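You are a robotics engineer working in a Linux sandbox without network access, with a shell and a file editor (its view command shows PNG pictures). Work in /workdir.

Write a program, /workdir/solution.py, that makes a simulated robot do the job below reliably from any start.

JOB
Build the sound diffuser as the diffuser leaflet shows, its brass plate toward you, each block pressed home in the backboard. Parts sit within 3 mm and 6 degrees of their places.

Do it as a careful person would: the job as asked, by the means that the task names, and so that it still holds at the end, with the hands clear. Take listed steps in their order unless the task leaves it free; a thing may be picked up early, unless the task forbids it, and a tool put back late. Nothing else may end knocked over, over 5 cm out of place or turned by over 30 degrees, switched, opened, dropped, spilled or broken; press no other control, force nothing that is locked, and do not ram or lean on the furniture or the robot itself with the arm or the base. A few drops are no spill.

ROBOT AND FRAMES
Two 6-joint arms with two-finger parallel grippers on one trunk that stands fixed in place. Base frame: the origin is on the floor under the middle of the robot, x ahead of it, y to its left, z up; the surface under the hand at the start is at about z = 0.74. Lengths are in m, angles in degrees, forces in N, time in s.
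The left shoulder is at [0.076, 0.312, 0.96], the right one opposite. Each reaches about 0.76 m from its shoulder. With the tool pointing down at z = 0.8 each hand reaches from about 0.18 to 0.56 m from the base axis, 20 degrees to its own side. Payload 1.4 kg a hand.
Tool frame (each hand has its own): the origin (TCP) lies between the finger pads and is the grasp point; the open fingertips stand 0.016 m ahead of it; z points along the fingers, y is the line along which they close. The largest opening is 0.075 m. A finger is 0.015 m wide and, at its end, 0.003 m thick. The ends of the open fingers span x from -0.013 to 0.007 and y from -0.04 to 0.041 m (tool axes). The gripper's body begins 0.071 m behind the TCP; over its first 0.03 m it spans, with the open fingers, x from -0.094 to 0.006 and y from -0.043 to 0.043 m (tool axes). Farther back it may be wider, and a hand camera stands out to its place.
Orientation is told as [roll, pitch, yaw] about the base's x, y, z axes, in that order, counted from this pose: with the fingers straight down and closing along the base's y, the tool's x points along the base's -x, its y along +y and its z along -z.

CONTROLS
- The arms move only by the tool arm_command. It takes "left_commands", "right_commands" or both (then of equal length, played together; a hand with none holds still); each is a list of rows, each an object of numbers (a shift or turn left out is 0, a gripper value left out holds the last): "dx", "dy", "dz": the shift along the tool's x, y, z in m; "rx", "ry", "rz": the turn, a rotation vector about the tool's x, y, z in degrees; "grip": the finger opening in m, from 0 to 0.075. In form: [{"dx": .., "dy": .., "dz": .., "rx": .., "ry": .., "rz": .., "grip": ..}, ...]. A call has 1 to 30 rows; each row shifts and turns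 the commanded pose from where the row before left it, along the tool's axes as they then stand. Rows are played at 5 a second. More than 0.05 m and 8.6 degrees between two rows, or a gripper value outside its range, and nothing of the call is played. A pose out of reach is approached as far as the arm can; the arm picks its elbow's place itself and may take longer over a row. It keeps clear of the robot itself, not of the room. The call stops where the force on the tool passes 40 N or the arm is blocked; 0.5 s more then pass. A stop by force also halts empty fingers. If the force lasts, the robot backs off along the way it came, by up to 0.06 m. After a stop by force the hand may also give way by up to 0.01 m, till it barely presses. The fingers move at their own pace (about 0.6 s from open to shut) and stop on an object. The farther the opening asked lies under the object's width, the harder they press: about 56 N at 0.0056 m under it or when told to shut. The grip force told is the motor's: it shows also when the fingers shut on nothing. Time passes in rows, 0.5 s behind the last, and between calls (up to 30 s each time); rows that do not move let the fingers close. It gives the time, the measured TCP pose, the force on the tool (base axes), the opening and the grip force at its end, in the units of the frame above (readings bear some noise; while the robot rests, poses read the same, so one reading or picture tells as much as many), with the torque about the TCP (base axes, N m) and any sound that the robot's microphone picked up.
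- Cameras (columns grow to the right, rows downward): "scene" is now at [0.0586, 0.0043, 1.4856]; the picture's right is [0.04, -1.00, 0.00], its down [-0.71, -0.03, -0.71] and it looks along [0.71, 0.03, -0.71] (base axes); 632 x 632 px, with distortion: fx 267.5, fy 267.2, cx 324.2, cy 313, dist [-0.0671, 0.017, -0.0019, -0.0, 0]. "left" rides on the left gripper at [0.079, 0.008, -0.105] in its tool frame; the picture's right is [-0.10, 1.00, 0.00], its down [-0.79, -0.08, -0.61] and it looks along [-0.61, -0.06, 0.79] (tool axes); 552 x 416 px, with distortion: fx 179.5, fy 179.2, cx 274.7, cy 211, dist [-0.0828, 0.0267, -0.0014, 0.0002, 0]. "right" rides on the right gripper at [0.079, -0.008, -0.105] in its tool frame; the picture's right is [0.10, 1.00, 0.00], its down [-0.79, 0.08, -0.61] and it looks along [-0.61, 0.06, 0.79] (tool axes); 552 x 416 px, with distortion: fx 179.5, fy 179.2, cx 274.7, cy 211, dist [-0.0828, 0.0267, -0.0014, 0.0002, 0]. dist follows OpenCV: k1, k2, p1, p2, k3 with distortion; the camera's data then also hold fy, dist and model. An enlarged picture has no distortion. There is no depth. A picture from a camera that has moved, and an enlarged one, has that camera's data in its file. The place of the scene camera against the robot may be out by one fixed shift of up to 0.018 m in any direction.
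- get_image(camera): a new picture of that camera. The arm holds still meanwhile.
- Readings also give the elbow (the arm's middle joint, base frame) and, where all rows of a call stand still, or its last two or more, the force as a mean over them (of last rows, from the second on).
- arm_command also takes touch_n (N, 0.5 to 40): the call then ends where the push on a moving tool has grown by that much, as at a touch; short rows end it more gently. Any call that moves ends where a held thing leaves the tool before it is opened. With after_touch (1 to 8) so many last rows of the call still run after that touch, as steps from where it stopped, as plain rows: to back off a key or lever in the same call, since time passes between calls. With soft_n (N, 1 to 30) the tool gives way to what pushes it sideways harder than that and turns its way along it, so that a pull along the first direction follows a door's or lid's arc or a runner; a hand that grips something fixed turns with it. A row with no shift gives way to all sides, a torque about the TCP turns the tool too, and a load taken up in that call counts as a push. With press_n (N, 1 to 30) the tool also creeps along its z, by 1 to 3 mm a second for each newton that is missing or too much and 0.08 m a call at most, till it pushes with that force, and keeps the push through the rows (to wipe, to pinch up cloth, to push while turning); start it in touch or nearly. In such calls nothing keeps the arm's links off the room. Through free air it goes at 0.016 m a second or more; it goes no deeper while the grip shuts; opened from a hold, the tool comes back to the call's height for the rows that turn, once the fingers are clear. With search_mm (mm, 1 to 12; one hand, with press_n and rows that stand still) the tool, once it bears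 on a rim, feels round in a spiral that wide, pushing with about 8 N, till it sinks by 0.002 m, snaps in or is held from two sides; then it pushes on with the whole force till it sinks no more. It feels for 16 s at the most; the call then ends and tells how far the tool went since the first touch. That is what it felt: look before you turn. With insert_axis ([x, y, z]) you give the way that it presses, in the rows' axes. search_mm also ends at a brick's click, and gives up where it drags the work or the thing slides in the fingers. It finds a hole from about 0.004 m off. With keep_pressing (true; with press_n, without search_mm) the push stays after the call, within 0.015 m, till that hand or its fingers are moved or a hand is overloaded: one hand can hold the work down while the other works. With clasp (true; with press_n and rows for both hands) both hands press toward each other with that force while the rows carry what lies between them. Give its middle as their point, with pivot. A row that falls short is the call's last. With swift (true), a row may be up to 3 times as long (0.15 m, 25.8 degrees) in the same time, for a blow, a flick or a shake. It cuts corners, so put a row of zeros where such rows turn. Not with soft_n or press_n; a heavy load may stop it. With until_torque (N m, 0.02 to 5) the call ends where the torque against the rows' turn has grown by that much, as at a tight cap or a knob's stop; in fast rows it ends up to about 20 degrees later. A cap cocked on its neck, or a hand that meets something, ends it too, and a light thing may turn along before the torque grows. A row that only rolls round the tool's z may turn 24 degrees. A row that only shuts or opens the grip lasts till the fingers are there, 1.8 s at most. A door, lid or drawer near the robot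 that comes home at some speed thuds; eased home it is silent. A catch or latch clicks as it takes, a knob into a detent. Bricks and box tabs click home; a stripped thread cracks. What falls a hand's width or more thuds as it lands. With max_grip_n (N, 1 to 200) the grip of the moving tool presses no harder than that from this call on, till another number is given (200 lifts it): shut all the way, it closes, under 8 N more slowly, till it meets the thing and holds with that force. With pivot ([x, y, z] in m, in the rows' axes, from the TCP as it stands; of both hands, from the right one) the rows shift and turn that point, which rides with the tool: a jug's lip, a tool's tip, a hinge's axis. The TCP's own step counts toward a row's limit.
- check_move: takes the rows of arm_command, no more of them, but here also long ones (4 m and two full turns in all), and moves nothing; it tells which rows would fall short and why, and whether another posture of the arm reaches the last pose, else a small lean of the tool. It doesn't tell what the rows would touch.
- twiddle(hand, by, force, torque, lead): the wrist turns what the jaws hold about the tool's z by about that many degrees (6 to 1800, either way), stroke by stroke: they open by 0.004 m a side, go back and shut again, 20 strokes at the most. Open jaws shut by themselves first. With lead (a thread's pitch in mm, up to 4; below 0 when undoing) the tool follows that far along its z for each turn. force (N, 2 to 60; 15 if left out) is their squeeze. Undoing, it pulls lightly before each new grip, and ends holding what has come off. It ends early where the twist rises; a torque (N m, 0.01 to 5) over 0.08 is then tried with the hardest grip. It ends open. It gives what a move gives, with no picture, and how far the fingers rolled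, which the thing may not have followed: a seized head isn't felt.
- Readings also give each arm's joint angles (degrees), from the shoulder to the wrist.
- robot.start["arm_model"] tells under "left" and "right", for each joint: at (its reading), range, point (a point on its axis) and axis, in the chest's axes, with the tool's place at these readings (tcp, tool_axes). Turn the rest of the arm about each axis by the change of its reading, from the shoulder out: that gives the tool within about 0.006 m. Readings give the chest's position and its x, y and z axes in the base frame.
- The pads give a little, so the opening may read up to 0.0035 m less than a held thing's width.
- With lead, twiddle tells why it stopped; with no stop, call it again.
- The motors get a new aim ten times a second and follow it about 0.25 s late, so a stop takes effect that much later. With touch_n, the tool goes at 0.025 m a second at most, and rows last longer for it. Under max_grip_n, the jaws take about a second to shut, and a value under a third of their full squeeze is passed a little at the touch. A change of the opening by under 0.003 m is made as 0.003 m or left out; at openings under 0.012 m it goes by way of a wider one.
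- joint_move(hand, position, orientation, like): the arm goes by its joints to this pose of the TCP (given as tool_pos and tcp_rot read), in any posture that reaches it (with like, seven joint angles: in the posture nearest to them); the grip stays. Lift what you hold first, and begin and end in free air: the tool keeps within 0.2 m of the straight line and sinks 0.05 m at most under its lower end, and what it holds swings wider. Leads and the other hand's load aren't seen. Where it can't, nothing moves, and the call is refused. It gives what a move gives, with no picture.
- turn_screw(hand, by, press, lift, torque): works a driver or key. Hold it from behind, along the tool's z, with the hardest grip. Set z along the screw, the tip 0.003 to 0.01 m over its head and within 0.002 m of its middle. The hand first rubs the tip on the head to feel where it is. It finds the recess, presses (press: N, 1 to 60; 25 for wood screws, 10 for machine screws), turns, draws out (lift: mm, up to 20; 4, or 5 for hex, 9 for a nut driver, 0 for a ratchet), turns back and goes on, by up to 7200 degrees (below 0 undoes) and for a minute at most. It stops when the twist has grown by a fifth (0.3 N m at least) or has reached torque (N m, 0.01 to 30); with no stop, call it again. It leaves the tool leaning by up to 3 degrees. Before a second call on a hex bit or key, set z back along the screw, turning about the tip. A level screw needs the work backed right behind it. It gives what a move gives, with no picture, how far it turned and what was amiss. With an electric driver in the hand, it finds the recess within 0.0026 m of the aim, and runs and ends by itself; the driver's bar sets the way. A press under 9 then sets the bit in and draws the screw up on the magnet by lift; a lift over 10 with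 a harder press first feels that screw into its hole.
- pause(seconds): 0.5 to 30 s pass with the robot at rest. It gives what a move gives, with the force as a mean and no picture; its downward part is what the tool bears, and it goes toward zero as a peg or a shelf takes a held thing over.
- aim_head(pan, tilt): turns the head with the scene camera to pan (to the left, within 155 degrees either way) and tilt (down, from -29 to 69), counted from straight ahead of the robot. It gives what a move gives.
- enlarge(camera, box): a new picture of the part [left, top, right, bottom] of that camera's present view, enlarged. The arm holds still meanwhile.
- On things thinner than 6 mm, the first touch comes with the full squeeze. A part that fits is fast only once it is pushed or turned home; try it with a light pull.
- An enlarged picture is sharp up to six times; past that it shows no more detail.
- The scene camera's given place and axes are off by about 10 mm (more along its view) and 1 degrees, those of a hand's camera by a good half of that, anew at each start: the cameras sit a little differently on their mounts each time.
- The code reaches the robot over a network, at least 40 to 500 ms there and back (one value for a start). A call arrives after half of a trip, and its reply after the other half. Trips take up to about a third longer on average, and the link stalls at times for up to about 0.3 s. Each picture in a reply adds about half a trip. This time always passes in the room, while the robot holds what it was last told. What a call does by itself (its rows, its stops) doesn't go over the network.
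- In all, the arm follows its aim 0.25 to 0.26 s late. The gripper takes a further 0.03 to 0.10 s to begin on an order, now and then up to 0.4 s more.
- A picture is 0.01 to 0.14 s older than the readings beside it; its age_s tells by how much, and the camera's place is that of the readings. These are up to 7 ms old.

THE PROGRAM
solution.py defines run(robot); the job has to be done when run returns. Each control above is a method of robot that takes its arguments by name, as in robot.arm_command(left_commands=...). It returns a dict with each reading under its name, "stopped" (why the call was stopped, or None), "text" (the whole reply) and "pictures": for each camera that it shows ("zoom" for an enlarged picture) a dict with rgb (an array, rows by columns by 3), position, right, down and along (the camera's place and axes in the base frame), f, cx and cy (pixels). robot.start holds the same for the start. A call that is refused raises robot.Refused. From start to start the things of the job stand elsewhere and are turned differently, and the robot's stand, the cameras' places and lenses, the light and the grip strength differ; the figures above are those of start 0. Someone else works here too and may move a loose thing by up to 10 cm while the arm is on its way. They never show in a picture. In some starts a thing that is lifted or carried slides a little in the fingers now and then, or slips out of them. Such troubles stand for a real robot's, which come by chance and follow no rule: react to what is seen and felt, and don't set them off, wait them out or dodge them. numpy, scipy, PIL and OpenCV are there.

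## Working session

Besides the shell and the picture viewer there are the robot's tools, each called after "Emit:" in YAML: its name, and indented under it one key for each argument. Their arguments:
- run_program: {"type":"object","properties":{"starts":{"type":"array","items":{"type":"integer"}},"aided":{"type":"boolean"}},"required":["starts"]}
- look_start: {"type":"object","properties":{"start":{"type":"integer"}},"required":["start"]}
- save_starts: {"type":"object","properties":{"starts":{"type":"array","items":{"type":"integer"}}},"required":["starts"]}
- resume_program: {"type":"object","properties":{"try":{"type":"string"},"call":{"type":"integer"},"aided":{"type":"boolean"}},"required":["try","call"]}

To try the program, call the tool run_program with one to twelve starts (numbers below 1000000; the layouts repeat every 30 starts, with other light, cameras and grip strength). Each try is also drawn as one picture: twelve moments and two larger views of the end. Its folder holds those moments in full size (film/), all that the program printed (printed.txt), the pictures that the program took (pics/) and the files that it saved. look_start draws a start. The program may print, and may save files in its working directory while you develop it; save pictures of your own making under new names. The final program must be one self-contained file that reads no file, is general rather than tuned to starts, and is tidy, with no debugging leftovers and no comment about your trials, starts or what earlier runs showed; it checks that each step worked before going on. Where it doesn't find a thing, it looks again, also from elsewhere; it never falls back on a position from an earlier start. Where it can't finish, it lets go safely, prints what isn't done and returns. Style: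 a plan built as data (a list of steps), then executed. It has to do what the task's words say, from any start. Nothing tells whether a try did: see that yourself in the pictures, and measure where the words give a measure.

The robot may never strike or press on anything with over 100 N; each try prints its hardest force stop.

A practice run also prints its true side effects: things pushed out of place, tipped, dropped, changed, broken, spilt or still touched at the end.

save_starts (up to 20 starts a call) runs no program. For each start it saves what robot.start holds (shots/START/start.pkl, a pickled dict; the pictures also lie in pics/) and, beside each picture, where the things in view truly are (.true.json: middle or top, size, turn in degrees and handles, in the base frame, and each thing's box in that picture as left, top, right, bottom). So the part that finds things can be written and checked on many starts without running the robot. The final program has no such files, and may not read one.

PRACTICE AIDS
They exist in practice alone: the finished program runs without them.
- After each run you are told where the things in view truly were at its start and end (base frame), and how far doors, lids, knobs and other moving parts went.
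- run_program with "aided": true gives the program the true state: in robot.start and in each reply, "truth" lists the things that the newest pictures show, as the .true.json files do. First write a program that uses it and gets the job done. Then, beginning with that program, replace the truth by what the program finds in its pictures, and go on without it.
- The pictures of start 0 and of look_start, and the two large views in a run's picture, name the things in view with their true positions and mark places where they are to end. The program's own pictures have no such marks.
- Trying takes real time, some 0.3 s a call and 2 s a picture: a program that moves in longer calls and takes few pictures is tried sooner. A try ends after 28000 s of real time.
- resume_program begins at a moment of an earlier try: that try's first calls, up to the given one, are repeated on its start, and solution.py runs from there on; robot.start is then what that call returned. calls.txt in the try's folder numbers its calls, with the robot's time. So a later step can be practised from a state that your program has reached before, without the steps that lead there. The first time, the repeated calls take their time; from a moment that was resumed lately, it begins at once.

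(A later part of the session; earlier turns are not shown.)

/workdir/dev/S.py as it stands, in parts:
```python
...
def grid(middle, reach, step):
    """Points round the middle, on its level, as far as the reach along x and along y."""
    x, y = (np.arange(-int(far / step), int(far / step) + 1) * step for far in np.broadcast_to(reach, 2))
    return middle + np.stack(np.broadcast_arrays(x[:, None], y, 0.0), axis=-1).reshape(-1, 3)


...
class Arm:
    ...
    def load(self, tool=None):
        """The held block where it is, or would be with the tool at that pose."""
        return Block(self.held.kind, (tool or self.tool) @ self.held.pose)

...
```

Emit:
run_program:
  starts: [0,4,9]
  aided: true

```text
start 0: the program ran to its end; ended at 139 s after 92 calls; force stops 0; side effects: none; picture: runs/019_start0/film.png
truly, at the start (base frame, m): short block middle [0.45, 0.22, 0.768], turned -93.0 degrees; tall block middle [0.61, -0.29, 0.793], turned -93.0 degrees; medium block middle [0.53, -0.215, 0.781], turned -91.0 degrees; tall block middle [0.51, 0.295, 0.793], turned -90.0 degrees; short block middle [0.45, -0.215, 0.768], turned -89.0 degrees; medium block middle [0.45, 0.145, 0.781], turned -83.0 degrees; extra tall block middle [0.53, 0.22, 0.806], turned -86.0 degrees; short block middle [0.53, 0.145, 0.768], turned -88.0 degrees; extra tall block middle [0.51, -0.365, 0.806], turned -83.0 degrees; tall block middle [0.45, -0.29, 0.793], turned -94.0 degrees; short block middle [0.61, 0.145, 0.768], turned -95.0 degrees; extra tall block middle [0.61, 0.22, 0.806], turned -88.0 degrees; medium block middle [0.61, -0.215, 0.781], turned -96.0 degrees; tall block middle [0.53, -0.29, 0.793], turned -97.0 degrees; reel deck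 zero button middle [0.258, 0.625, 0.894], slid to -0.0 (shut 0.0, open 0.002); reel deck stop button middle [0.216, 0.625, 0.894], slid to -0.0 (shut 0.0, open 0.002)
truly, at the end (base frame, m): short block middle [0.45, 0.22, 0.768], turned -93.0 degrees; tall block middle [0.61, -0.29, 0.793], turned -93.0 degrees; medium block middle [0.53, -0.215, 0.781], turned -91.0 degrees; tall block middle [0.51, 0.295, 0.793], turned -90.0 degrees; short block middle [0.45, -0.215, 0.768], turned -89.0 degrees; medium block middle [0.45, 0.145, 0.781], turned -83.0 degrees; extra tall block middle [0.53, 0.22, 0.806], turned -86.0 degrees; short block middle [0.53, 0.145, 0.768], turned -88.0 degrees; extra tall block middle [0.51, -0.365, 0.806], turned -83.0 degrees; tall block middle [0.45, -0.29, 0.793], turned -94.0 degrees; short block middle [0.61, 0.145, 0.768], turned -95.0 degrees; extra tall block middle [0.61, 0.22, 0.806], turned -88.0 degrees; medium block middle [0.61, -0.215, 0.781], turned -96.0 degrees; tall block middle [0.53, -0.29, 0.793], turned -97.0 degrees; reel deck zero button middle [0.258, 0.625, 0.894], slid to -0.0 (shut 0.0, open 0.002); reel deck stop button middle [0.216, 0.625, 0.894], slid to -0.0 (shut 0.0, open 0.002)
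truly, parts that move: reel deck zero button slides from 0 (shut) to 2 (open) mm: -0 at the start, -0 to -0 on the way, -0 at the end; reel deck stop button slides from 0 (shut) to 2 (open) mm: -0 at the start, -0 to -0 on the way, -0 at the end

start 4: the program ran to its end; ended at 152 s after 92 calls; force stops 0; side effects: none; picture: runs/019_start4/film.png
truly, at the start (base frame, m): short block middle [0.45, 0.22, 0.768], turned -93.0 degrees; tall block middle [0.61, -0.29, 0.793], turned -93.0 degrees; medium block middle [0.53, -0.215, 0.781], turned -91.0 degrees; tall block middle [0.51, 0.295, 0.793], turned -90.0 degrees; short block middle [0.45, -0.215, 0.768], turned -89.0 degrees; medium block middle [0.45, 0.145, 0.781], turned -83.0 degrees; extra tall block middle [0.53, 0.22, 0.806], turned -86.0 degrees; short block middle [0.53, 0.145, 0.768], turned -88.0 degrees; extra tall block middle [0.51, -0.365, 0.806], turned -83.0 degrees; tall block middle [0.45, -0.29, 0.793], turned -94.0 degrees; short block middle [0.61, 0.145, 0.768], turned -95.0 degrees; extra tall block middle [0.61, 0.22, 0.806], turned -88.0 degrees; medium block middle [0.61, -0.215, 0.781], turned -96.0 degrees; tall block middle [0.53, -0.29, 0.793], turned -97.0 degrees; reel deck zero button middle [0.258, 0.625, 0.894], slid to -0.0 (shut 0.0, open 0.002); reel deck stop button middle [0.216, 0.625, 0.894], slid to -0.0 (shut 0.0, open 0.002)
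truly, at the end (base frame, m): short block middle [0.45, 0.22, 0.768], turned -93.0 degrees; tall block middle [0.61, -0.29, 0.793], turned -93.0 degrees; medium block middle [0.53, -0.215, 0.781], turned -91.0 degrees; tall block middle [0.51, 0.295, 0.793], turned -90.0 degrees; short block middle [0.45, -0.215, 0.768], turned -89.0 degrees; medium block middle [0.45, 0.145, 0.781], turned -83.0 degrees; extra tall block middle [0.53, 0.22, 0.806], turned -86.0 degrees; short block middle [0.53, 0.145, 0.768], turned -88.0 degrees; extra tall block middle [0.51, -0.365, 0.806], turned -83.0 degrees; tall block middle [0.45, -0.29, 0.793], turned -94.0 degrees; short block middle [0.61, 0.145, 0.768], turned -95.0 degrees; extra tall block middle [0.61, 0.22, 0.806], turned -88.0 degrees; medium block middle [0.61, -0.215, 0.781], turned -96.0 degrees; tall block middle [0.53, -0.29, 0.793], turned -97.0 degrees; reel deck zero button middle [0.258, 0.625, 0.894], slid to -0.0 (shut 0.0, open 0.002); reel deck stop button middle [0.216, 0.625, 0.894], slid to -0.0 (shut 0.0, open 0.002)
truly, parts that move: reel deck zero button slides from 0 (shut) to 2 (open) mm: -0 at the start, -0 to -0 on the way, -0 at the end; reel deck stop button slides from 0 (shut) to 2 (open) mm: -0 at the start, -0 to -0 on the way, -0 at the end

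start 9: the program ran to its end; ended at 162 s after 93 calls; force stops 0; side effects: none; picture: runs/019_start9/film.png
truly, at the start (base frame, m): short block middle [0.45, 0.22, 0.768], turned -93.0 degrees; tall block middle [0.61, -0.29, 0.793], turned -93.0 degrees; medium block middle [0.53, -0.215, 0.781], turned -91.0 degrees; tall block middle [0.51, 0.295, 0.793], turned -90.0 degrees; short block middle [0.45, -0.215, 0.768], turned -89.0 degrees; medium block middle [0.45, 0.145, 0.781], turned -83.0 degrees; extra tall block middle [0.53, 0.22, 0.806], turned -86.0 degrees; short block middle [0.53, 0.145, 0.768], turned -88.0 degrees; extra tall block middle [0.51, -0.365, 0.806], turned -83.0 degrees; tall block middle [0.45, -0.29, 0.793], turned -94.0 degrees; short block middle [0.61, 0.145, 0.768], turned -95.0 degrees; extra tall block middle [0.61, 0.22, 0.806], turned -88.0 degrees; medium block middle [0.61, -0.215, 0.781], turned -96.0 degrees; tall block middle [0.53, -0.29, 0.793], turned -97.0 degrees; reel deck zero button middle [0.258, 0.625, 0.894], slid to -0.0 (shut 0.0, open 0.002); reel deck stop button middle [0.216, 0.625, 0.894], slid to -0.0 (shut 0.0, open 0.002)
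truly, at the end (base frame, m): short block middle [0.45, 0.22, 0.768], turned -93.0 degrees; tall block middle [0.61, -0.29, 0.793], turned -93.0 degrees; medium block middle [0.53, -0.215, 0.781], turned -91.0 degrees; tall block middle [0.51, 0.295, 0.793], turned -90.0 degrees; short block middle [0.45, -0.215, 0.768], turned -89.0 degrees; medium block middle [0.45, 0.145, 0.781], turned -83.0 degrees; extra tall block middle [0.53, 0.22, 0.806], turned -86.0 degrees; short block middle [0.53, 0.145, 0.768], turned -88.0 degrees; extra tall block middle [0.51, -0.365, 0.806], turned -83.0 degrees; tall block middle [0.45, -0.29, 0.793], turned -94.0 degrees; short block middle [0.61, 0.145, 0.768], turned -95.0 degrees; extra tall block middle [0.61, 0.22, 0.806], turned -88.0 degrees; medium block middle [0.61, -0.215, 0.781], turned -96.0 degrees; tall block middle [0.53, -0.29, 0.793], turned -97.0 degrees; reel deck zero button middle [0.258, 0.625, 0.894], slid to -0.0 (shut 0.0, open 0.002); reel deck stop button middle [0.216, 0.625, 0.894], slid to -0.0 (shut 0.0, open 0.002)
truly, parts that move: reel deck zero button slides from 0 (shut) to 2 (open) mm: -0 at the start, -0 to -0 on the way, -0 at the end; reel deck stop button slides from 0 (shut) to 2 (open) mm: -0 at the start, -0 to -0 on the way, -0 at the end
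```

```bash
cd /workdir/dev; cat > a2.py <<'EOF'
import pickle,numpy as np
np.set_printoptions(precision=2,suppress=True,linewidth=200)
import matplotlib; matplotlib.use('Agg'); import matplotlib.pyplot as plt
fig,ax=plt.subplots(6,6,figsize=(18,14))
for r,(s,h) in enumerate([(s,h) for s in (0,4,9) for h in ('left','right')]):
    D=[d for d in pickle.load(open(f'../runs/019_start{s}/out.pkl','rb')) if d['hand']==h]
    lag=np.degrees([d['aimed']-d['after'] for d in D]); mv=np.degrees([d['after']-d['before'] for d in D]); st=np.array([d['style'] for d in D])
    for j in range(6):
        ax[r,j].scatter(np.arcsinh(mv[:,j]*5),lag[:,j],c=np.array(['r','g','b'])[st],s=14); ax[r,j].grid(); ax[r,j].set_title(f'{s} {h} j{j}',fontsize=9); ax[r,j].set_xlim(-6,6)
plt.tight_layout(); plt.savefig('../pics/lag.png',dpi=70)
EOF
python a2.py
```

```text
Traceback (most recent call last):
  File "/workdir/dev/a2.py", line 3, in <module>
    import matplotlib; matplotlib.use('Agg'); import matplotlib.pyplot as plt
    ^^^^^^^^^^^^^^^^^
ModuleNotFoundError: No module named 'matplotlib'
```

```bash
cd /workdir; ls; ls dev runs; wc -l dev/p*.py; cat dev/build.sh
```

```text
dev
pics
runs
shots
solution.py
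start0
dev:
S.py
a1.py
a2.py
build.sh
data.py
e1.py
e10.py
e2.py
e3.py
e4.py
e5.py
e6.py
e7.py
e8.py
e9.py
explib.py
explib2.py
kin.py
mont.py
p1_base.py
p2_fit.py
p3_hand_vision.py
p4_survey.py
p5_arm.py
p6_plan.py
p7_job.py
res.pkl
show.sh
t1.py
t10.py
t11.py
t12.py
t13.py
t2.py
t3.py
t4.py
t5.py
t6.py
t7.py
t8.py
t9.py
tail.py
viz.py

runs:
002_start1
004_start0
005_start0
006_start3
007_start0
007_start3
008_start0
008_start22
008_start3
008_start5
009_start0
010_start0
010_start3
010_start5
011_start1
012_start1
013_start0
013_start3
014_start3
015_start0
015_start1
015_start4
015_start6
015_start7
015_start8
016_start0
016_start1
016_start10
016_start11
016_start12
016_start2
016_start4
016_start5
016_start6
016_start7
016_start8
016_start9
017_start1
018_start0
018_start2
018_start4
018_start5
018_start7
018_start9
019_start0
019_start4
019_start9
  223 dev/p1_base.py
  209 dev/p2_fit.py
   75 dev/p3_hand_vision.py
  166 dev/p4_survey.py
  209 dev/p5_arm.py
  111 dev/p6_plan.py
  367 dev/p7_job.py
 1360 total
#!/bin/sh
cd /workdir/dev
cat p1_base.py p2_fit.py p3_hand_vision.py p4_survey.py p5_*.py p6_*.py p7_*.py > S.py 2>/dev/null
cat S.py $1 > ../solution.py
```

```bash
cd /workdir/dev; cat p1_base.py p2_fit.py
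```

```text
"""Builds the sound diffuser that the leaflet shows.

The head camera reads the leaflet's plan view and finds the backboard and the blocks. From these a list of steps
is made and then worked through. Each hand is steered by its own camera: the edges of the known solids are fitted
to its pictures, which tells where the fingers and the held block truly are against the block or the socket.
"""
import functools
import itertools
from dataclasses import dataclass

import cv2
import numpy as np
from scipy.optimize import linear_sum_assignment
from scipy.spatial import ConvexHull
from scipy.spatial.transform import Rotation

cv2.setNumThreads(1)

# The kit. Lengths in m. The kinds are listed in the order of the leaflet's steps.
HEIGHTS = {"short": 0.025, "medium": 0.050, "tall": 0.075, "extra tall": 0.100}
SIDE = 0.040
TENON, TENON_SIDE = 0.012, 0.028
SOCKET = 0.0290
BEVEL = 0.0003
PITCH = 0.042
ROWS, COLUMNS = 3, 5
BOARD = np.array([0.154, 0.238, 0.021])
PLATE = (-0.0762, -0.0668, 0.035)
TRAY = np.array([0.274, 0.762, 0.010])
RIM = 0.009
FLOOR_Z = 0.750
TABLE_Z = 0.740

X, Y, Z = np.eye(3)
FINGERS_DOWN = np.diag([-1.0, 1.0, -1.0])


class Trouble(Exception):
    """A step did not work out; the message says how."""


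# ---------------------------------------------------------------- geometry

def turn(vector):
    return Rotation.from_rotvec(vector).as_matrix()


def turn_vector(matrix):
    return Rotation.from_matrix(matrix).as_rotvec()


def wrap(angle, period):
    return (angle + period / 2) % period - period / 2


@dataclass
class Pose:
    R: np.ndarray
    p: np.ndarray

    def __matmul__(self, other):
        return Pose(self.R @ other.R, self.R @ other.p + self.p)

    def inverse(self):
        return Pose(self.R.T, -self.R.T @ self.p)

    def apply(self, points):
        return np.asarray(points) @ self.R.T + self.p

    def shifted(self, shift):
        return Pose(self.R, self.p + shift)

    def nudged(self, twist):
        """Shifted by twist[:3] and turned about its own origin by twist[3:], both in the outer axes."""
        return Pose(turn(twist[3:]) @ self.R, self.p + twist[:3])

    def twist_to(self, other):
        return np.r_[other.p - self.p, turn_vector(other.R @ self.R.T)]

    @property
    def yaw(self):
        return float(np.arctan2(-self.R[0, 1], self.R[1, 1]))


IDENTITY = Pose(np.eye(3), np.zeros(3))


def upright(x, y, z, yaw):
    return Pose(turn(yaw * Z), np.array([x, y, z], float))


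def box_corners(low, high):
    return np.array(list(itertools.product(*zip(low, high))), float)


def hull_planes(points):
    """Rows [n, d] such that n . x + d <= 0 inside the convex hull of the points."""
    return np.unique(np.round(ConvexHull(points).equations, 7), axis=0)


def placed_planes(planes, pose):
    normals = planes[:, :3] @ pose.R.T
    return np.c_[normals, planes[:, 3] - normals @ pose.p]


def box_edges(low, high):
    """Each edge as its two ends, the normals of its two faces and the way to its darker side (if known)."""
    edges = []
    for axis in range(3):
        u, v = (axis + 1) % 3, (axis + 2) % 3
        for su, sv in itertools.product((-1, 1), repeat=2):
            a, b = np.array(low, float), np.array(high, float)
            a[u] = b[u] = high[u] if su > 0 else low[u]
            a[v] = b[v] = high[v] if sv > 0 else low[v]
            edges.append([a, b, su * np.eye(3)[u], sv * np.eye(3)[v], np.zeros(3)])
    return edges


def cell_offset(cell):
    """Rows count from the back and columns from the left, as in the leaflet's view from above."""
    row, column = cell
    return np.array([((ROWS - 1) / 2 - row) * PITCH, ((COLUMNS - 1) / 2 - column) * PITCH, 0.0])


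def block_extent(kind):
    """The low and high corners of a block's body as its bevelled edges show."""
    return np.array([[-SIDE / 2, -SIDE / 2, 0], [SIDE / 2, SIDE / 2, HEIGHTS[kind]]]) + [[BEVEL], [-BEVEL]]


@dataclass
class Box:
    pose: Pose
    low: np.ndarray
    high: np.ndarray

    def planes(self):
        return placed_planes(np.r_[np.c_[np.eye(3), -self.high], np.c_[-np.eye(3), self.low]], self.pose)

    def distance(self, points):
        """How far each point is from the box; negative inside it."""
        local = (points - self.pose.p) @ self.pose.R
        beyond = np.maximum(self.low - local, local - self.high)
        return np.linalg.norm(np.maximum(beyond, 0), axis=-1) + np.minimum(beyond.max(axis=-1), 0)

    def corners(self):
        return self.pose.apply(box_corners(self.low, self.high))


class Block:
    """A block. Its pose is that of its shoulder's middle, where the tenon begins; z runs up the block."""

    def __init__(self, kind, pose):
        self.kind, self.pose, self.height = kind, pose, HEIGHTS[kind]

    def boxes(self):
        half = TENON_SIDE / 2
        return [Box(self.pose, *block_extent(self.kind)),
                Box(self.pose, np.array([-half, -half, -TENON]), np.array([half, half, 0]))]

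    def visible_edges(self):
        return np.array(box_edges(*block_extent(self.kind)))

    @property
    def middle(self):
        return self.pose.apply(self.height / 2 * Z)

    @property
    def standing(self):
        return self.pose.R[2, 2] > 0.95


class Board:
    """The backboard and the blocks seated in it. Its pose is that of its top's middle; the plate is toward -x."""

    def __init__(self, pose, cells):
        self.pose, self.cells, self.seated = pose, list(cells), {}
        self.low, self.high = BOARD * [-0.5, -0.5, -1], BOARD * [0.5, 0.5, 0]

    def seat(self, cell):
        return self.pose @ Pose(np.eye(3), cell_offset(cell))

    def blocks(self):
        return [Block(kind, self.seat(cell)) for cell, kind in self.seated.items()]

    def boxes(self):
        return [Box(self.pose, self.low, self.high)] + [block.boxes()[0] for block in self.blocks()]

    def visible_edges(self):
        edges = box_edges(self.low, self.high)
        near, far, half = PLATE
        for x, darker in ((near, -X), (far, X)):
            edges.append([np.array([x, -half, 0]), np.array([x, half, 0]), Z, Z, darker])
        for side in (-1, 1):
            edges.append([np.array([near, side * half, 0]), np.array([far, side * half, 0]), Z, Z, side * Y])
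        for cell in self.cells:
            middle = cell_offset(cell)
            if cell in self.seated:
                edges += box_edges(*(middle + block_extent(self.seated[cell])))
                continue
            for out, along in ((X, Y), (-X, Y), (Y, X), (-Y, X)):
                rim = middle + out * SOCKET / 2
                edges.append([rim - along * SOCKET / 2, rim + along * SOCKET / 2, -out, -out, -Z - out])
        return np.array(edges)


class Tray:
    """The tray with a rim at either end. Its pose is that of its floor's middle."""

    def __init__(self, pose):
        self.pose = pose

    def boxes(self):
        x, y, z = TRAY * [0.5, 0.5, 1]
        return [Box(self.pose, np.array(low), np.array(high)) for low, high in (
            ([-x, -y, -z], [x, y, 0]), ([-x, y, -z], [x, y + RIM, RIM]), ([-x, -y - RIM, -z], [x, -y, RIM]))]

    def visible_edges(self):
        edges = np.array([edge for box in self.boxes() for edge in box_edges(box.low, box.high)])
        return edges[edges[:, :2, 2].min(axis=1) >= 0]

    def floor_under(self, points):
        inside = np.all(np.abs(self.pose.inverse().apply(points))[..., :2] < TRAY[:2] / 2 + 0.005, axis=-1)
        return np.where(inside, self.pose.p[2], self.pose.p[2] - TRAY[2])

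# ---------------------------------------------------------------- fitting solids to pictures

def sample(image, pixels):
    """The image's values at the pixels, an array of shape (n, m, 2)."""
    pixels = np.asarray(pixels, np.float32)
    return cv2.remap(image, pixels[..., 0], pixels[..., 1], cv2.INTER_LINEAR, borderMode=cv2.BORDER_CONSTANT)


def camera_pose(picture):
    axes = np.c_[picture["right"], picture["down"], picture["along"]]
    return Pose(Rotation.from_matrix(axes).as_matrix(), np.array(picture["position"], float))


class View:
    """An enlarged (undistorted) picture. The camera rides on the rig, whose pose a fit may correct."""

    def __init__(self, picture, rig, mount, spacing=9.0):
        self.rgb = np.asarray(picture["rgb"], np.float32)
        self.f, self.centre = picture["f"], np.array([picture["cx"], picture["cy"]])
        self.size = np.array(self.rgb.shape[1::-1])
        self.rig, self.mount, self.spacing = rig, mount, spacing
        smooth = cv2.GaussianBlur(self.rgb, (0, 0), 1.0)
        level = 8 * (cv2.GaussianBlur(self.rgb.mean(axis=2), (0, 0), 6.0) + 20)[..., None]
        self.gx = cv2.Sobel(smooth, cv2.CV_32F, 1, 0) / level
        self.gy = cv2.Sobel(smooth, cv2.CV_32F, 0, 1) / level
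        self.maps = {}

    @property
    def camera(self):
        return self.rig @ self.mount

    def project(self, points, camera=None):
        camera = camera or self.camera
        local = (points - camera.p) @ camera.R
        return self.centre + self.f * local[..., :2] / np.maximum(local[..., 2:], 1e-3)

    def holds(self, pixels, margin=3):
        return np.all((pixels > margin) & (pixels < self.size - 1 - margin), axis=-1)

    def colours(self, points):
        return sample(self.rgb, self.project(points).reshape(-1, points.shape[-2], 2)).reshape(points.shape)

    def edge_maps(self, blur):
        """How strongly edges of each of eight directions stand out near each pixel."""
        if blur not in self.maps:
            layers = []
            for angle in np.arange(8) * np.pi / 8:
                across = cv2.GaussianBlur(self.gx * np.float32(np.cos(angle)) + self.gy * np.float32(np.sin(angle)),
                                          (0, 0), 1.0)
                along = self.gy * np.float32(np.cos(angle)) - self.gx * np.float32(np.sin(angle))
                power = np.linalg.norm(across, axis=2) - 1.5 * np.linalg.norm(along, axis=2)
                layers.append(cv2.GaussianBlur(edge_strength(power), (0, 0), blur))
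            self.maps[blur] = np.array(layers)
        return self.maps[blur]

    def edge_support(self, pixels, normals, blur):
        """Mean edge strength under each set of model pixels."""
        bins = np.round(np.arctan2(normals[..., 1], normals[..., 0]) * 8 / np.pi).astype(int) % 8
        spots = np.clip(np.round(pixels), 0, self.size - 1).astype(int)
        return (self.edge_maps(blur)[bins, spots[..., 1], spots[..., 0]] * self.holds(pixels, 0)).mean(axis=-1)


def edge_strength(gradient):
    square = np.maximum(gradient, 0) ** 2
    return square / (square + 0.045 ** 2)


def hidden(eye, points, solids):
    """Which points lie behind or inside any of the convex solids, seen from the eye."""
    rays = points - eye
    reach = 1 - 0.0015 / np.linalg.norm(rays, axis=1)
    result = np.zeros(len(points), bool)
    for planes in solids:
        rate = rays @ planes[:, :3].T
        cross = -(planes[:, :3] @ eye + planes[:, 3]) / np.where(np.abs(rate) < 1e-9, 1e-9, rate)
        enter = np.where(rate < -1e-9, cross, 0).max(axis=1)
        leave = np.where(rate >= -1e-9, cross, np.inf).min(axis=1)
        result |= (enter < leave - 1e-4) & (enter < reach)
    return result


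def edge_points(view, body, solids):
    """Points on the body's edges that the camera sees: rows of (point, direction, darker side), in its own axes."""
    edges = body.visible_edges()
    camera = view.camera
    sight = body.pose.inverse().apply(camera.p) - (edges[:, 0] + edges[:, 1]) / 2
    sight /= np.linalg.norm(sight, axis=1, keepdims=True)
    facing = np.maximum((sight * edges[:, 2]).sum(axis=1), (sight * edges[:, 3]).sum(axis=1))
    edges = edges[facing > 0.04]
    ends = view.project(body.pose.apply(edges[:, :2]))
    counts = np.clip(np.linalg.norm(ends[:, 1] - ends[:, 0], axis=1) / view.spacing, 1, 40).astype(int)
    edges = np.repeat(edges, counts, axis=0)
    share = np.concatenate([(np.arange(n) + 0.75) / (n + 0.5) for n in counts] + [[]])[:, None]
    span = edges[:, 1] - edges[:, 0]
    points = np.stack([edges[:, 0] + share * span, span / np.linalg.norm(span, axis=1, keepdims=True),
                       edges[:, 4]], axis=1)
    world = body.pose.apply(points[:, 0])
    keep = view.holds(view.project(world)) & ((world - camera.p) @ camera.R[:, 2] > 0.02)
    return points[keep][~hidden(camera.p, world[keep], solids)]


def projected_edges(view, pose, points):
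    """World points, pixels, unit normals in the picture, and the sign of the brightness step along each normal."""
    world = pose.apply(points[:, 0])
    pixels = view.project(world)
    along = view.project(world + 1e-4 * points[:, 1] @ pose.R.T) - pixels
    normals = along[:, ::-1] * [-1, 1] / (np.linalg.norm(along, axis=1, keepdims=True) + 1e-12)
    darker = view.project(world + 1e-4 * points[:, 2] @ pose.R.T) - pixels
    return world, pixels, normals, -np.sign(np.round((darker * normals).sum(axis=1), 6))


def find_edges(view, pixels, normals, signs, width):
    """For each model pixel: how far along its normal the picture's edge lies, and how sure that is (0 to 1)."""
    reach = int(2.5 * width) + 2
    steps = np.arange(-reach, reach + 1.0)
    gradient = 0
    for aside in (-3, 0, 3):
        spots = (pixels + aside * normals[:, ::-1] * [1, -1])[:, None] + steps[:, None] * normals[:, None]
        gradient = gradient + (sample(view.gx, spots) * normals[:, :1, None]
                               + sample(view.gy, spots) * normals[:, 1:, None]) / 3
    power = np.linalg.norm(gradient, axis=2) * (gradient.sum(axis=2) * signs[:, None] >= 0)
    before, here, after = power[:, :-2], power[:, 1:-1], power[:, 2:]
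    offsets = steps[1:-1] + np.clip(0.5 * (after - before) / np.maximum(2 * here - before - after, 1e-9), -1, 1)
    weights = ((here > before) & (here >= after)) * edge_strength(here) * np.exp(-0.5 * (offsets / width) ** 2)
    sharpened = weights ** 2
    return (sharpened * offsets).sum(axis=1) / (sharpened.sum(axis=1) + 1e-12), weights.max(axis=1)


def spread(shift, lift, lean, yaw):
    """Prior spreads of a twist: sideways and upward (m), leaning and about the vertical (degrees)."""
    return np.diag(np.r_[shift, shift, lift, np.radians([lean, lean, yaw])])


FIXED = np.zeros((6, 6))


def fit(view, rig_freedom, movers, solids, widths):
    """Moves the rig and the bodies so that their edges fall on those of the picture.

    movers lists (body, freedom). A freedom is a matrix whose columns are the twists of one standard deviation;
    solids() gives all that hides edges. Returns for each body the count of points seen and their support (0 to 1).
    """
    count = 6 * (1 + len(movers))
    state = np.zeros(count)
    rig, starts = view.rig, [body.pose for body, _ in movers]
    for index, width in enumerate(widths):
        if index % 3 == 0:
            hiding = solids()
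            points = [edge_points(view, body, hiding) for body, _ in movers]
            owner = np.repeat(np.arange(len(movers)), [len(some) for some in points])
        if len(owner) == 0:
            return [(0, 0.0)] * len(movers)
        parts = [projected_edges(view, body.pose, some) for (body, _), some in zip(movers, points)]
        world, pixels, normals, signs = (np.concatenate(column) for column in zip(*parts))
        offsets, weights = find_edges(view, pixels, normals, signs, width)
        camera = view.camera
        depth = (world - camera.p) @ camera.R[:, 2]
        slope = np.c_[view.f * normals, -((pixels - view.centre) * normals).sum(axis=1)] / depth[:, None]
        slope = slope @ camera.R.T
        jacobian = np.zeros((len(owner), count))
        jacobian[:, :6] = -np.c_[slope, np.cross(world - view.rig.p, slope)] @ rig_freedom
        for k, (body, freedom) in enumerate(movers):
            own = owner == k
            jacobian[own, 6 * k + 6:6 * k + 12] = np.c_[slope[own], np.cross(world[own] - body.pose.p,
                                                                               slope[own])] @ freedom
        weighted = jacobian.T * weights / max(width, 1.5) ** 2
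        state += np.linalg.solve(weighted @ jacobian + np.eye(count), weighted @ offsets - state)
        view.rig = rig.nudged(rig_freedom @ state[:6])
        for k, (body, freedom) in enumerate(movers):
            body.pose = starts[k].nudged(freedom @ state[6 * k + 6:6 * k + 12])
    return [(int((owner == k).sum()), float(weights[owner == k].sum() / max((owner == k).sum(), 1)))
            for k in range(len(movers))]


def narrowing(width):
    """Search widths (pixels) from the given one down to the finest."""
    return [w for w in (14, 12, 10, 8, 8, 6, 6, 4, 4, 3, 3, 2, 2, 2, 1.5, 1.5, 1.5) if w <= width]


def solids_of(bodies):
    return [box.planes() for body in bodies for box in body.boxes()]


def support_of(results):
    """The support of all the points of a fit together."""
    return sum(count * support for count, support in results) / max(sum(count for count, _ in results), 1)


def grid(middle, reach, step):
    """Points round the middle, on its level, as far as the reach along x and along y."""
    x, y = (np.arange(-int(far / step), int(far / step) + 1) * step for far in np.broadcast_to(reach, 2))
    return middle + np.stack(np.broadcast_arrays(x[:, None], y, 0.0), axis=-1).reshape(-1, 3)


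def slide_search(view, body, solids, places, yaws, blur=2.0):
    """Tries the body at the places, turned by the yaws, and leaves it where the picture's edges agree best."""
    start, best = body.pose, (-1, body.pose)
    for yaw in np.radians(yaws):
        body.pose = start.nudged(np.r_[0, 0, 0, 0, 0, yaw])
        points = edge_points(view, body, solids_of([body]) + solids)
        if len(points) == 0:
            continue
        world, _, normals, _ = projected_edges(view, body.pose, points[::len(points) // 110 + 1])
        for some in np.array_split(places, len(places) // 2000 + 1):
            support = view.edge_support(view.project(world - start.p + some[:, None]), normals, blur)
            if support.max() > best[0]:
                best = (support.max(), Pose(body.pose.R, some[support.argmax()]))
    body.pose = best[1]
```

```bash
cd /workdir/dev; cat p3_hand_vision.py p4_survey.py
```

```text
# ---------------------------------------------------------------- the gripper as its own camera sees it

def gripper_parts(gap):
    """The fingers and the body in the tool's axes, each as sections (z, low x, low y, high x, high y) along z."""
    inner = gap / 2 - 0.001
    finger = np.array([[0.017, -0.009, inner, 0.007, inner + 0.005], [-0.044, -0.057, inner, 0.008, inner + 0.02],
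                       [-0.068, -0.095, inner, 0.008, inner + 0.028], [-0.083, -0.095, inner, 0.008, inner + 0.028]])
    body = np.array([[-0.07, -0.095, -0.044, 0.008, 0.044], [-0.2, -0.095, -0.044, 0.008, 0.044]])
    return [finger, finger[:, [0, 1, 4, 3, 2]] * [1, 1, -1, 1, -1], body]


def gripper_solids(tool, gap):
    hulls = [np.vstack([box_corners([x0, y0, z], [x1, y1, z]) for z, x0, y0, x1, y1 in part])
             for part in gripper_parts(gap)]
    return [placed_planes(hull_planes(hull), tool) for hull in hulls]


def fingertip(gap, side):
    """The corner of the fingertip that stands highest in the hand's picture."""
    return np.array([0.005, side * (gap / 2 + 0.0016), 0.015])


def mount_from_fingertips(picture, mount, gap):
    """The camera's true place on the tool, from where the open fingertips show against the bare table."""
    view = View(picture, IDENTITY, mount)
    grey = cv2.GaussianBlur(view.rgb.max(axis=2), (0, 0), 1.0)
    tips = np.array([fingertip(gap, side) for side in (-1, 1)])
    seen, reach = [], int(0.12 * view.f)
    for u, v in view.project(tips).astype(int):
        left, top = max(u - reach, 0), max(v - reach, 0)
        window = grey[top:v + reach, left:u + reach]
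        finger, table = np.percentile(window, 3), np.median(window[:5])
        dark = (window < 0.65 * finger + 0.35 * table).astype(np.uint8)
        dark = cv2.morphologyEx(dark, cv2.MORPH_OPEN, np.ones((9, 3)))
        count, labels, stats, _ = cv2.connectedComponentsWithStats(dark)
        if count < 2 or table < finger + 40:
            return None
        rows, columns = np.nonzero(labels == 1 + stats[1:, cv2.CC_STAT_AREA].argmax())
        if rows.min() == 0 or np.ptp(columns[rows <= rows.min() + 5]) > 0.035 * view.f:
            return None
        seen.append([left + columns[rows <= rows.min() + 5].mean(), top + rows.min()])
    freedom, state = spread(0.008, 0.008, 0.6, 0.6), np.zeros(6)

    def miss(at):
        return (view.project(tips, mount.nudged(freedom @ at)) - seen).ravel()

    for _ in range(5):
        slope = np.array([(miss(state + 1e-3 * e) - miss(state)) / 1e-3 for e in np.eye(6)]).T
        state -= np.linalg.solve(slope.T @ slope + np.eye(6), slope.T @ miss(state) + state)
    return mount.nudged(freedom @ state) if np.abs(state).max() < 4 else None


def swing_search(view, bodies, solids, reach, rolls):
    """The likeliest few rig poses among those that turn the camera by up to reach degrees and roll it."""
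    parts = [projected_edges(view, body.pose, edge_points(view, body, solids)) for body in bodies]
    world, _, normals, _ = (np.concatenate(column) for column in zip(*parts))
    if len(world) < 10:
        return [view.rig]
    every = len(world) // 220 + 1
    camera, step = view.camera, 3.0 / view.f
    rays = (world[::every] - camera.p) @ camera.R
    line = np.arange(-int(np.radians(reach) / step), int(np.radians(reach) / step) + 1) * step
    swings = np.array([(a, b, np.radians(c)) for c in rolls for a in line for b in line])
    support = []
    for some in np.array_split(swings, len(rolls)):
        local = rays @ turn(some)
        support.append(view.edge_support(view.centre + view.f * local[..., :2] / local[..., 2:], normals[::every], 2.5))
    support, rigs = np.concatenate(support), []
    for _ in range(3):
        best = swings[support.argmax()]
        rigs.append(Pose(camera.R @ turn(best), camera.p) @ view.mount.inverse())
        support[np.linalg.norm((swings - best)[:, :2], axis=1) < 3.5 * step] = -1
    return rigs



# ---------------------------------------------------------------- finding the things

# How many times brighter than the backboard's top each wood is in red, green and blue: facing up, facing sideways.
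WOOD = {"short": ((3.1, 3.1, 2.2), (1.56, 1.32, 0.78)), "medium": ((2.25, 0.89, 0.81), (1.24, 0.37, 0.23)),
        "tall": ((2.5, 1.85, 1.02), (1.35, 0.85, 0.28)), "extra tall": ((1.09, 0.63, 0.58), (0.62, 0.33, 0.19))}
WOOD_SPREAD = ((0.22, 0.16, 0.24), (0.55, 0.28, 0.40))
# The tones that the leaflet's plan view prints for each kind, and for no block, against their mean.
INK = {"short": (0.62, -0.31, 0.08), "medium": (-0.29, 0.57, -0.22), "tall": (0.16, -0.03, 0.38),
       "extra tall": (-0.55, 0.01, -0.26), None: (-0.59, -0.39, -0.40)}
ALL_CELLS = list(itertools.product(range(ROWS), range(COLUMNS)))


def tone(rgb):
    """Brightness, red over green and green over blue, as logarithms."""
    return np.log(np.minimum(rgb, 255) + 4.0) @ np.array([[1 / 3, 1, 0], [1 / 3, -1, 1], [1 / 3, 0, -1]])


def board_colour(view, board, solids):
    """The colour of the backboard's top, from the bare strips round and between the sockets."""
    points = board.pose.apply([[x, y, 0] for x in np.array([-1.5, -0.5, 0.5, 1.62]) * PITCH
                               for y in np.linspace(-0.112, 0.112, 17)])
    seen = view.holds(view.project(points)) & ~hidden(view.camera.p, points, solids)
    return np.median(view.colours(points[seen][None])[0], axis=0) if seen.any() else None


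def wood_match(colours, kind, sideways, reference):
    """How well colours agree with a face of that kind of block (0 to 1)."""
    miss = (tone(colours) - tone(reference * WOOD[kind][sideways])) / WOOD_SPREAD[sideways]
    return np.exp(-0.125 * np.sum(miss ** 2, axis=-1) ** 1.5)


def colour_support(view, block, solids, reference):
    """The share of the block's faces that shows, and how well that part has the block's colour."""
    low, high = block_extent(block.kind)
    shares = np.array(list(itertools.product((0.2, 0.5, 0.8), repeat=3)))
    points, sideways = [], []
    for axis, end in itertools.product(range(3), (0, 1)):
        face = shares[shares[:, axis] == 0.5]
        face[:, axis] = end
        face, normal = block.pose.apply(low + face * (high - low)), block.pose.R[:, axis] * (2 * end - 1)
        sight = view.camera.p - face.mean(axis=0)
        if normal @ sight > 0.2 * np.linalg.norm(sight):
            points.append(face)
            sideways += [normal[2] < 0.6] * len(face)
    points, sideways = np.concatenate(points), np.array(sideways)
    seen = view.holds(view.project(points)) & ~hidden(view.camera.p, points, solids)
    colours = view.colours(points[None])[0]
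    match = np.where(sideways, *(wood_match(colours, block.kind, side, reference) for side in (1, 0)))
    return seen.mean(), match[seen].sum() / max(seen.sum(), 1)


def block_candidates(view, kind, reference, places):
    """Standing blocks of the kind whose tops have the right colour and outline in the picture, the best first."""
    tops = places + (TENON + HEIGHTS[kind]) * Z
    patch = grid(np.zeros(3), 0.0101, 0.01)
    colour = np.concatenate([wood_match(view.colours(some[:, None] + patch), kind, 0, reference).mean(axis=1)
                             for some in np.array_split(tops, len(tops) // 8000 + 1)])
    places, tops, colour = (column[colour > 0.45] for column in (places, tops, colour))
    if len(places) == 0:
        return []
    outline = np.array([[out * SIDE / 2 + along * k * SIDE, along, 0 * Z] for k in (-0.3, -0.1, 0.1, 0.3)
                        for out, along in ((X, Y), (-X, Y), (Y, X), (-Y, X))])
    yaws, scores = np.radians(np.arange(-45, 45, 15)), []
    for yaw in yaws:
        world, _, normals, _ = projected_edges(view, upright(*tops.mean(axis=0), yaw), outline)
        scores.append(colour * view.edge_support(view.project(world - tops.mean(axis=0) + tops[:, None]), normals, 1.5))
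    scores, found = np.array(scores), []
    while len(found) < 8 and scores.max() > 0.1:
        which, where = np.unravel_index(scores.argmax(), scores.shape)
        found.append(Block(kind, upright(*(places[where] + TENON * Z), yaws[which])))
        scores[:, np.linalg.norm(places - places[where], axis=1) < 0.02] = 0
    return found


def overlaps(block, bodies):
    inner = block.middle + box_corners([-0.012] * 3, [0.012] * 3) @ block.pose.R.T
    return any(box.distance(inner).min() < 0 for body in bodies for box in body.boxes())


def find_blocks(view, wanted, known, places, reference, hiding=()):
    """Finds up to the wanted count of each kind of block at the places, among the known bodies."""
    def rate(block, others):
        solids = solids_of(others) + list(hiding)
        (count, edges), = fit(view, FIXED, [(block, spread(0.004, 0, 0, 10))],
                              lambda: solids + solids_of([block]), narrowing(2))
        shown, colour = colour_support(view, block, solids, reference)
        return edges * colour if count >= 6 and shown > 0.2 else 0.0

    candidates = [block for kind, count in wanted.items() if count > 0
                  for block in block_candidates(view, kind, reference, places)]
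    ratings = {block: rate(block, known) for block in candidates}
    found = []
    while ratings and max(ratings.values()) > 0.35:
        best = max(ratings, key=ratings.get)
        del ratings[best]
        if sum(block.kind == best.kind for block in found) < wanted[best.kind] and not overlaps(best, known + found):
            found.append(best)
            for block in ratings:
                if np.linalg.norm(block.middle - best.middle) < 0.13:
                    ratings[block] = rate(block, known + found)
    return found


def quadrilaterals(rgb):
    """The corners of dark four-sided patches on a bright ground, clockwise from the upper left."""
    blue = cv2.GaussianBlur(rgb[..., 2], (0, 0), 0.7)
    paper = cv2.dilate(blue, np.ones((25, 25)))
    for share in (0.5, 0.6, 0.7):
        for contour in cv2.findContours((blue < share * paper).astype(np.uint8), cv2.RETR_LIST,
                                        cv2.CHAIN_APPROX_SIMPLE)[0]:
            area = cv2.contourArea(contour)
            if area > 500 and cv2.contourArea(contour, oriented=True) < 0:
                points = contour[:, 0].astype(np.float32)
                corners = points[(points @ np.array([[-1, 1, 1, -1], [-1, -1, 1, 1]])).argmax(axis=0)]
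                if 0.9 < cv2.contourArea(corners) / area < 1.1:
                    yield corners


def read_plan_view(view):
    """The leaflet's view from above: its kinds by cell and its corners in the picture, or None."""
    x, y = BOARD[:2] / 2
    frame = np.float32([[x, y], [x, -y], [-x, -y], [-x, y]])
    spots = np.array([grid(cell_offset(cell), 0.0091, 0.009) for cell in ALL_CELLS])[..., :2]
    best, least = None, 12.0
    for corners in quadrilaterals(view.rgb):
        tones = tone(sample(view.rgb, cv2.perspectiveTransform(spots, cv2.getPerspectiveTransform(frame, corners))))
        miss = tones[:, :, None] - tones.mean(axis=(0, 1)) - np.array(list(INK.values()))
        for _ in range(3):
            cost = np.sum((miss / [0.2, 0.12, 0.15]) ** 2, axis=-1).mean(axis=1)
            miss = miss - miss[np.arange(len(cost)), :, cost.argmin(axis=1)].mean(axis=(0, 1))
        kinds = [list(INK)[k] for k in cost.argmin(axis=1)]
        if set(kinds) >= set(HEIGHTS) and cost.min(axis=1).max() < least:
            best = {cell: kind for cell, kind in zip(ALL_CELLS, kinds) if kind}, corners
            least = cost.min(axis=1).max()
    return best


def ground_point(view, pixel, height):
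    ray = view.camera.R @ np.r_[(pixel - view.centre) / view.f, 1]
    return view.camera.p + ray * (height - view.camera.p[2]) / ray[2]


class Head:
    """The head camera. It takes enlarged pictures of parts of the table and keeps what its place was off by."""

    def __init__(self, robot):
        self.robot, self.error, self.whole = robot, np.zeros(6), None

    def aim(self, pan, tilt):
        self.robot.aim_head(pan=pan, tilt=tilt)
        picture = self.robot.get_image(camera="scene")["pictures"]["scene"]
        self.whole = View(picture, camera_pose(picture), IDENTITY)

    def view(self, middle, reach):
        pixel = self.whole.project(np.array(middle, float))
        half = min(self.whole.f * reach / np.linalg.norm(middle - self.whole.camera.p), self.whole.size.min() / 2 - 1)
        pixel = np.clip(pixel, half, self.whole.size - half)
        box = np.r_[pixel - half, pixel + half].astype(int).tolist()
        picture = self.robot.enlarge(camera="scene", box=box)["pictures"]["zoom"]
        self.read = camera_pose(picture)
        return View(picture, self.read.nudged(self.error), IDENTITY, spacing=4.5)

    def note_sighting(self, view):
        self.error = self.read.twist_to(view.rig)
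```

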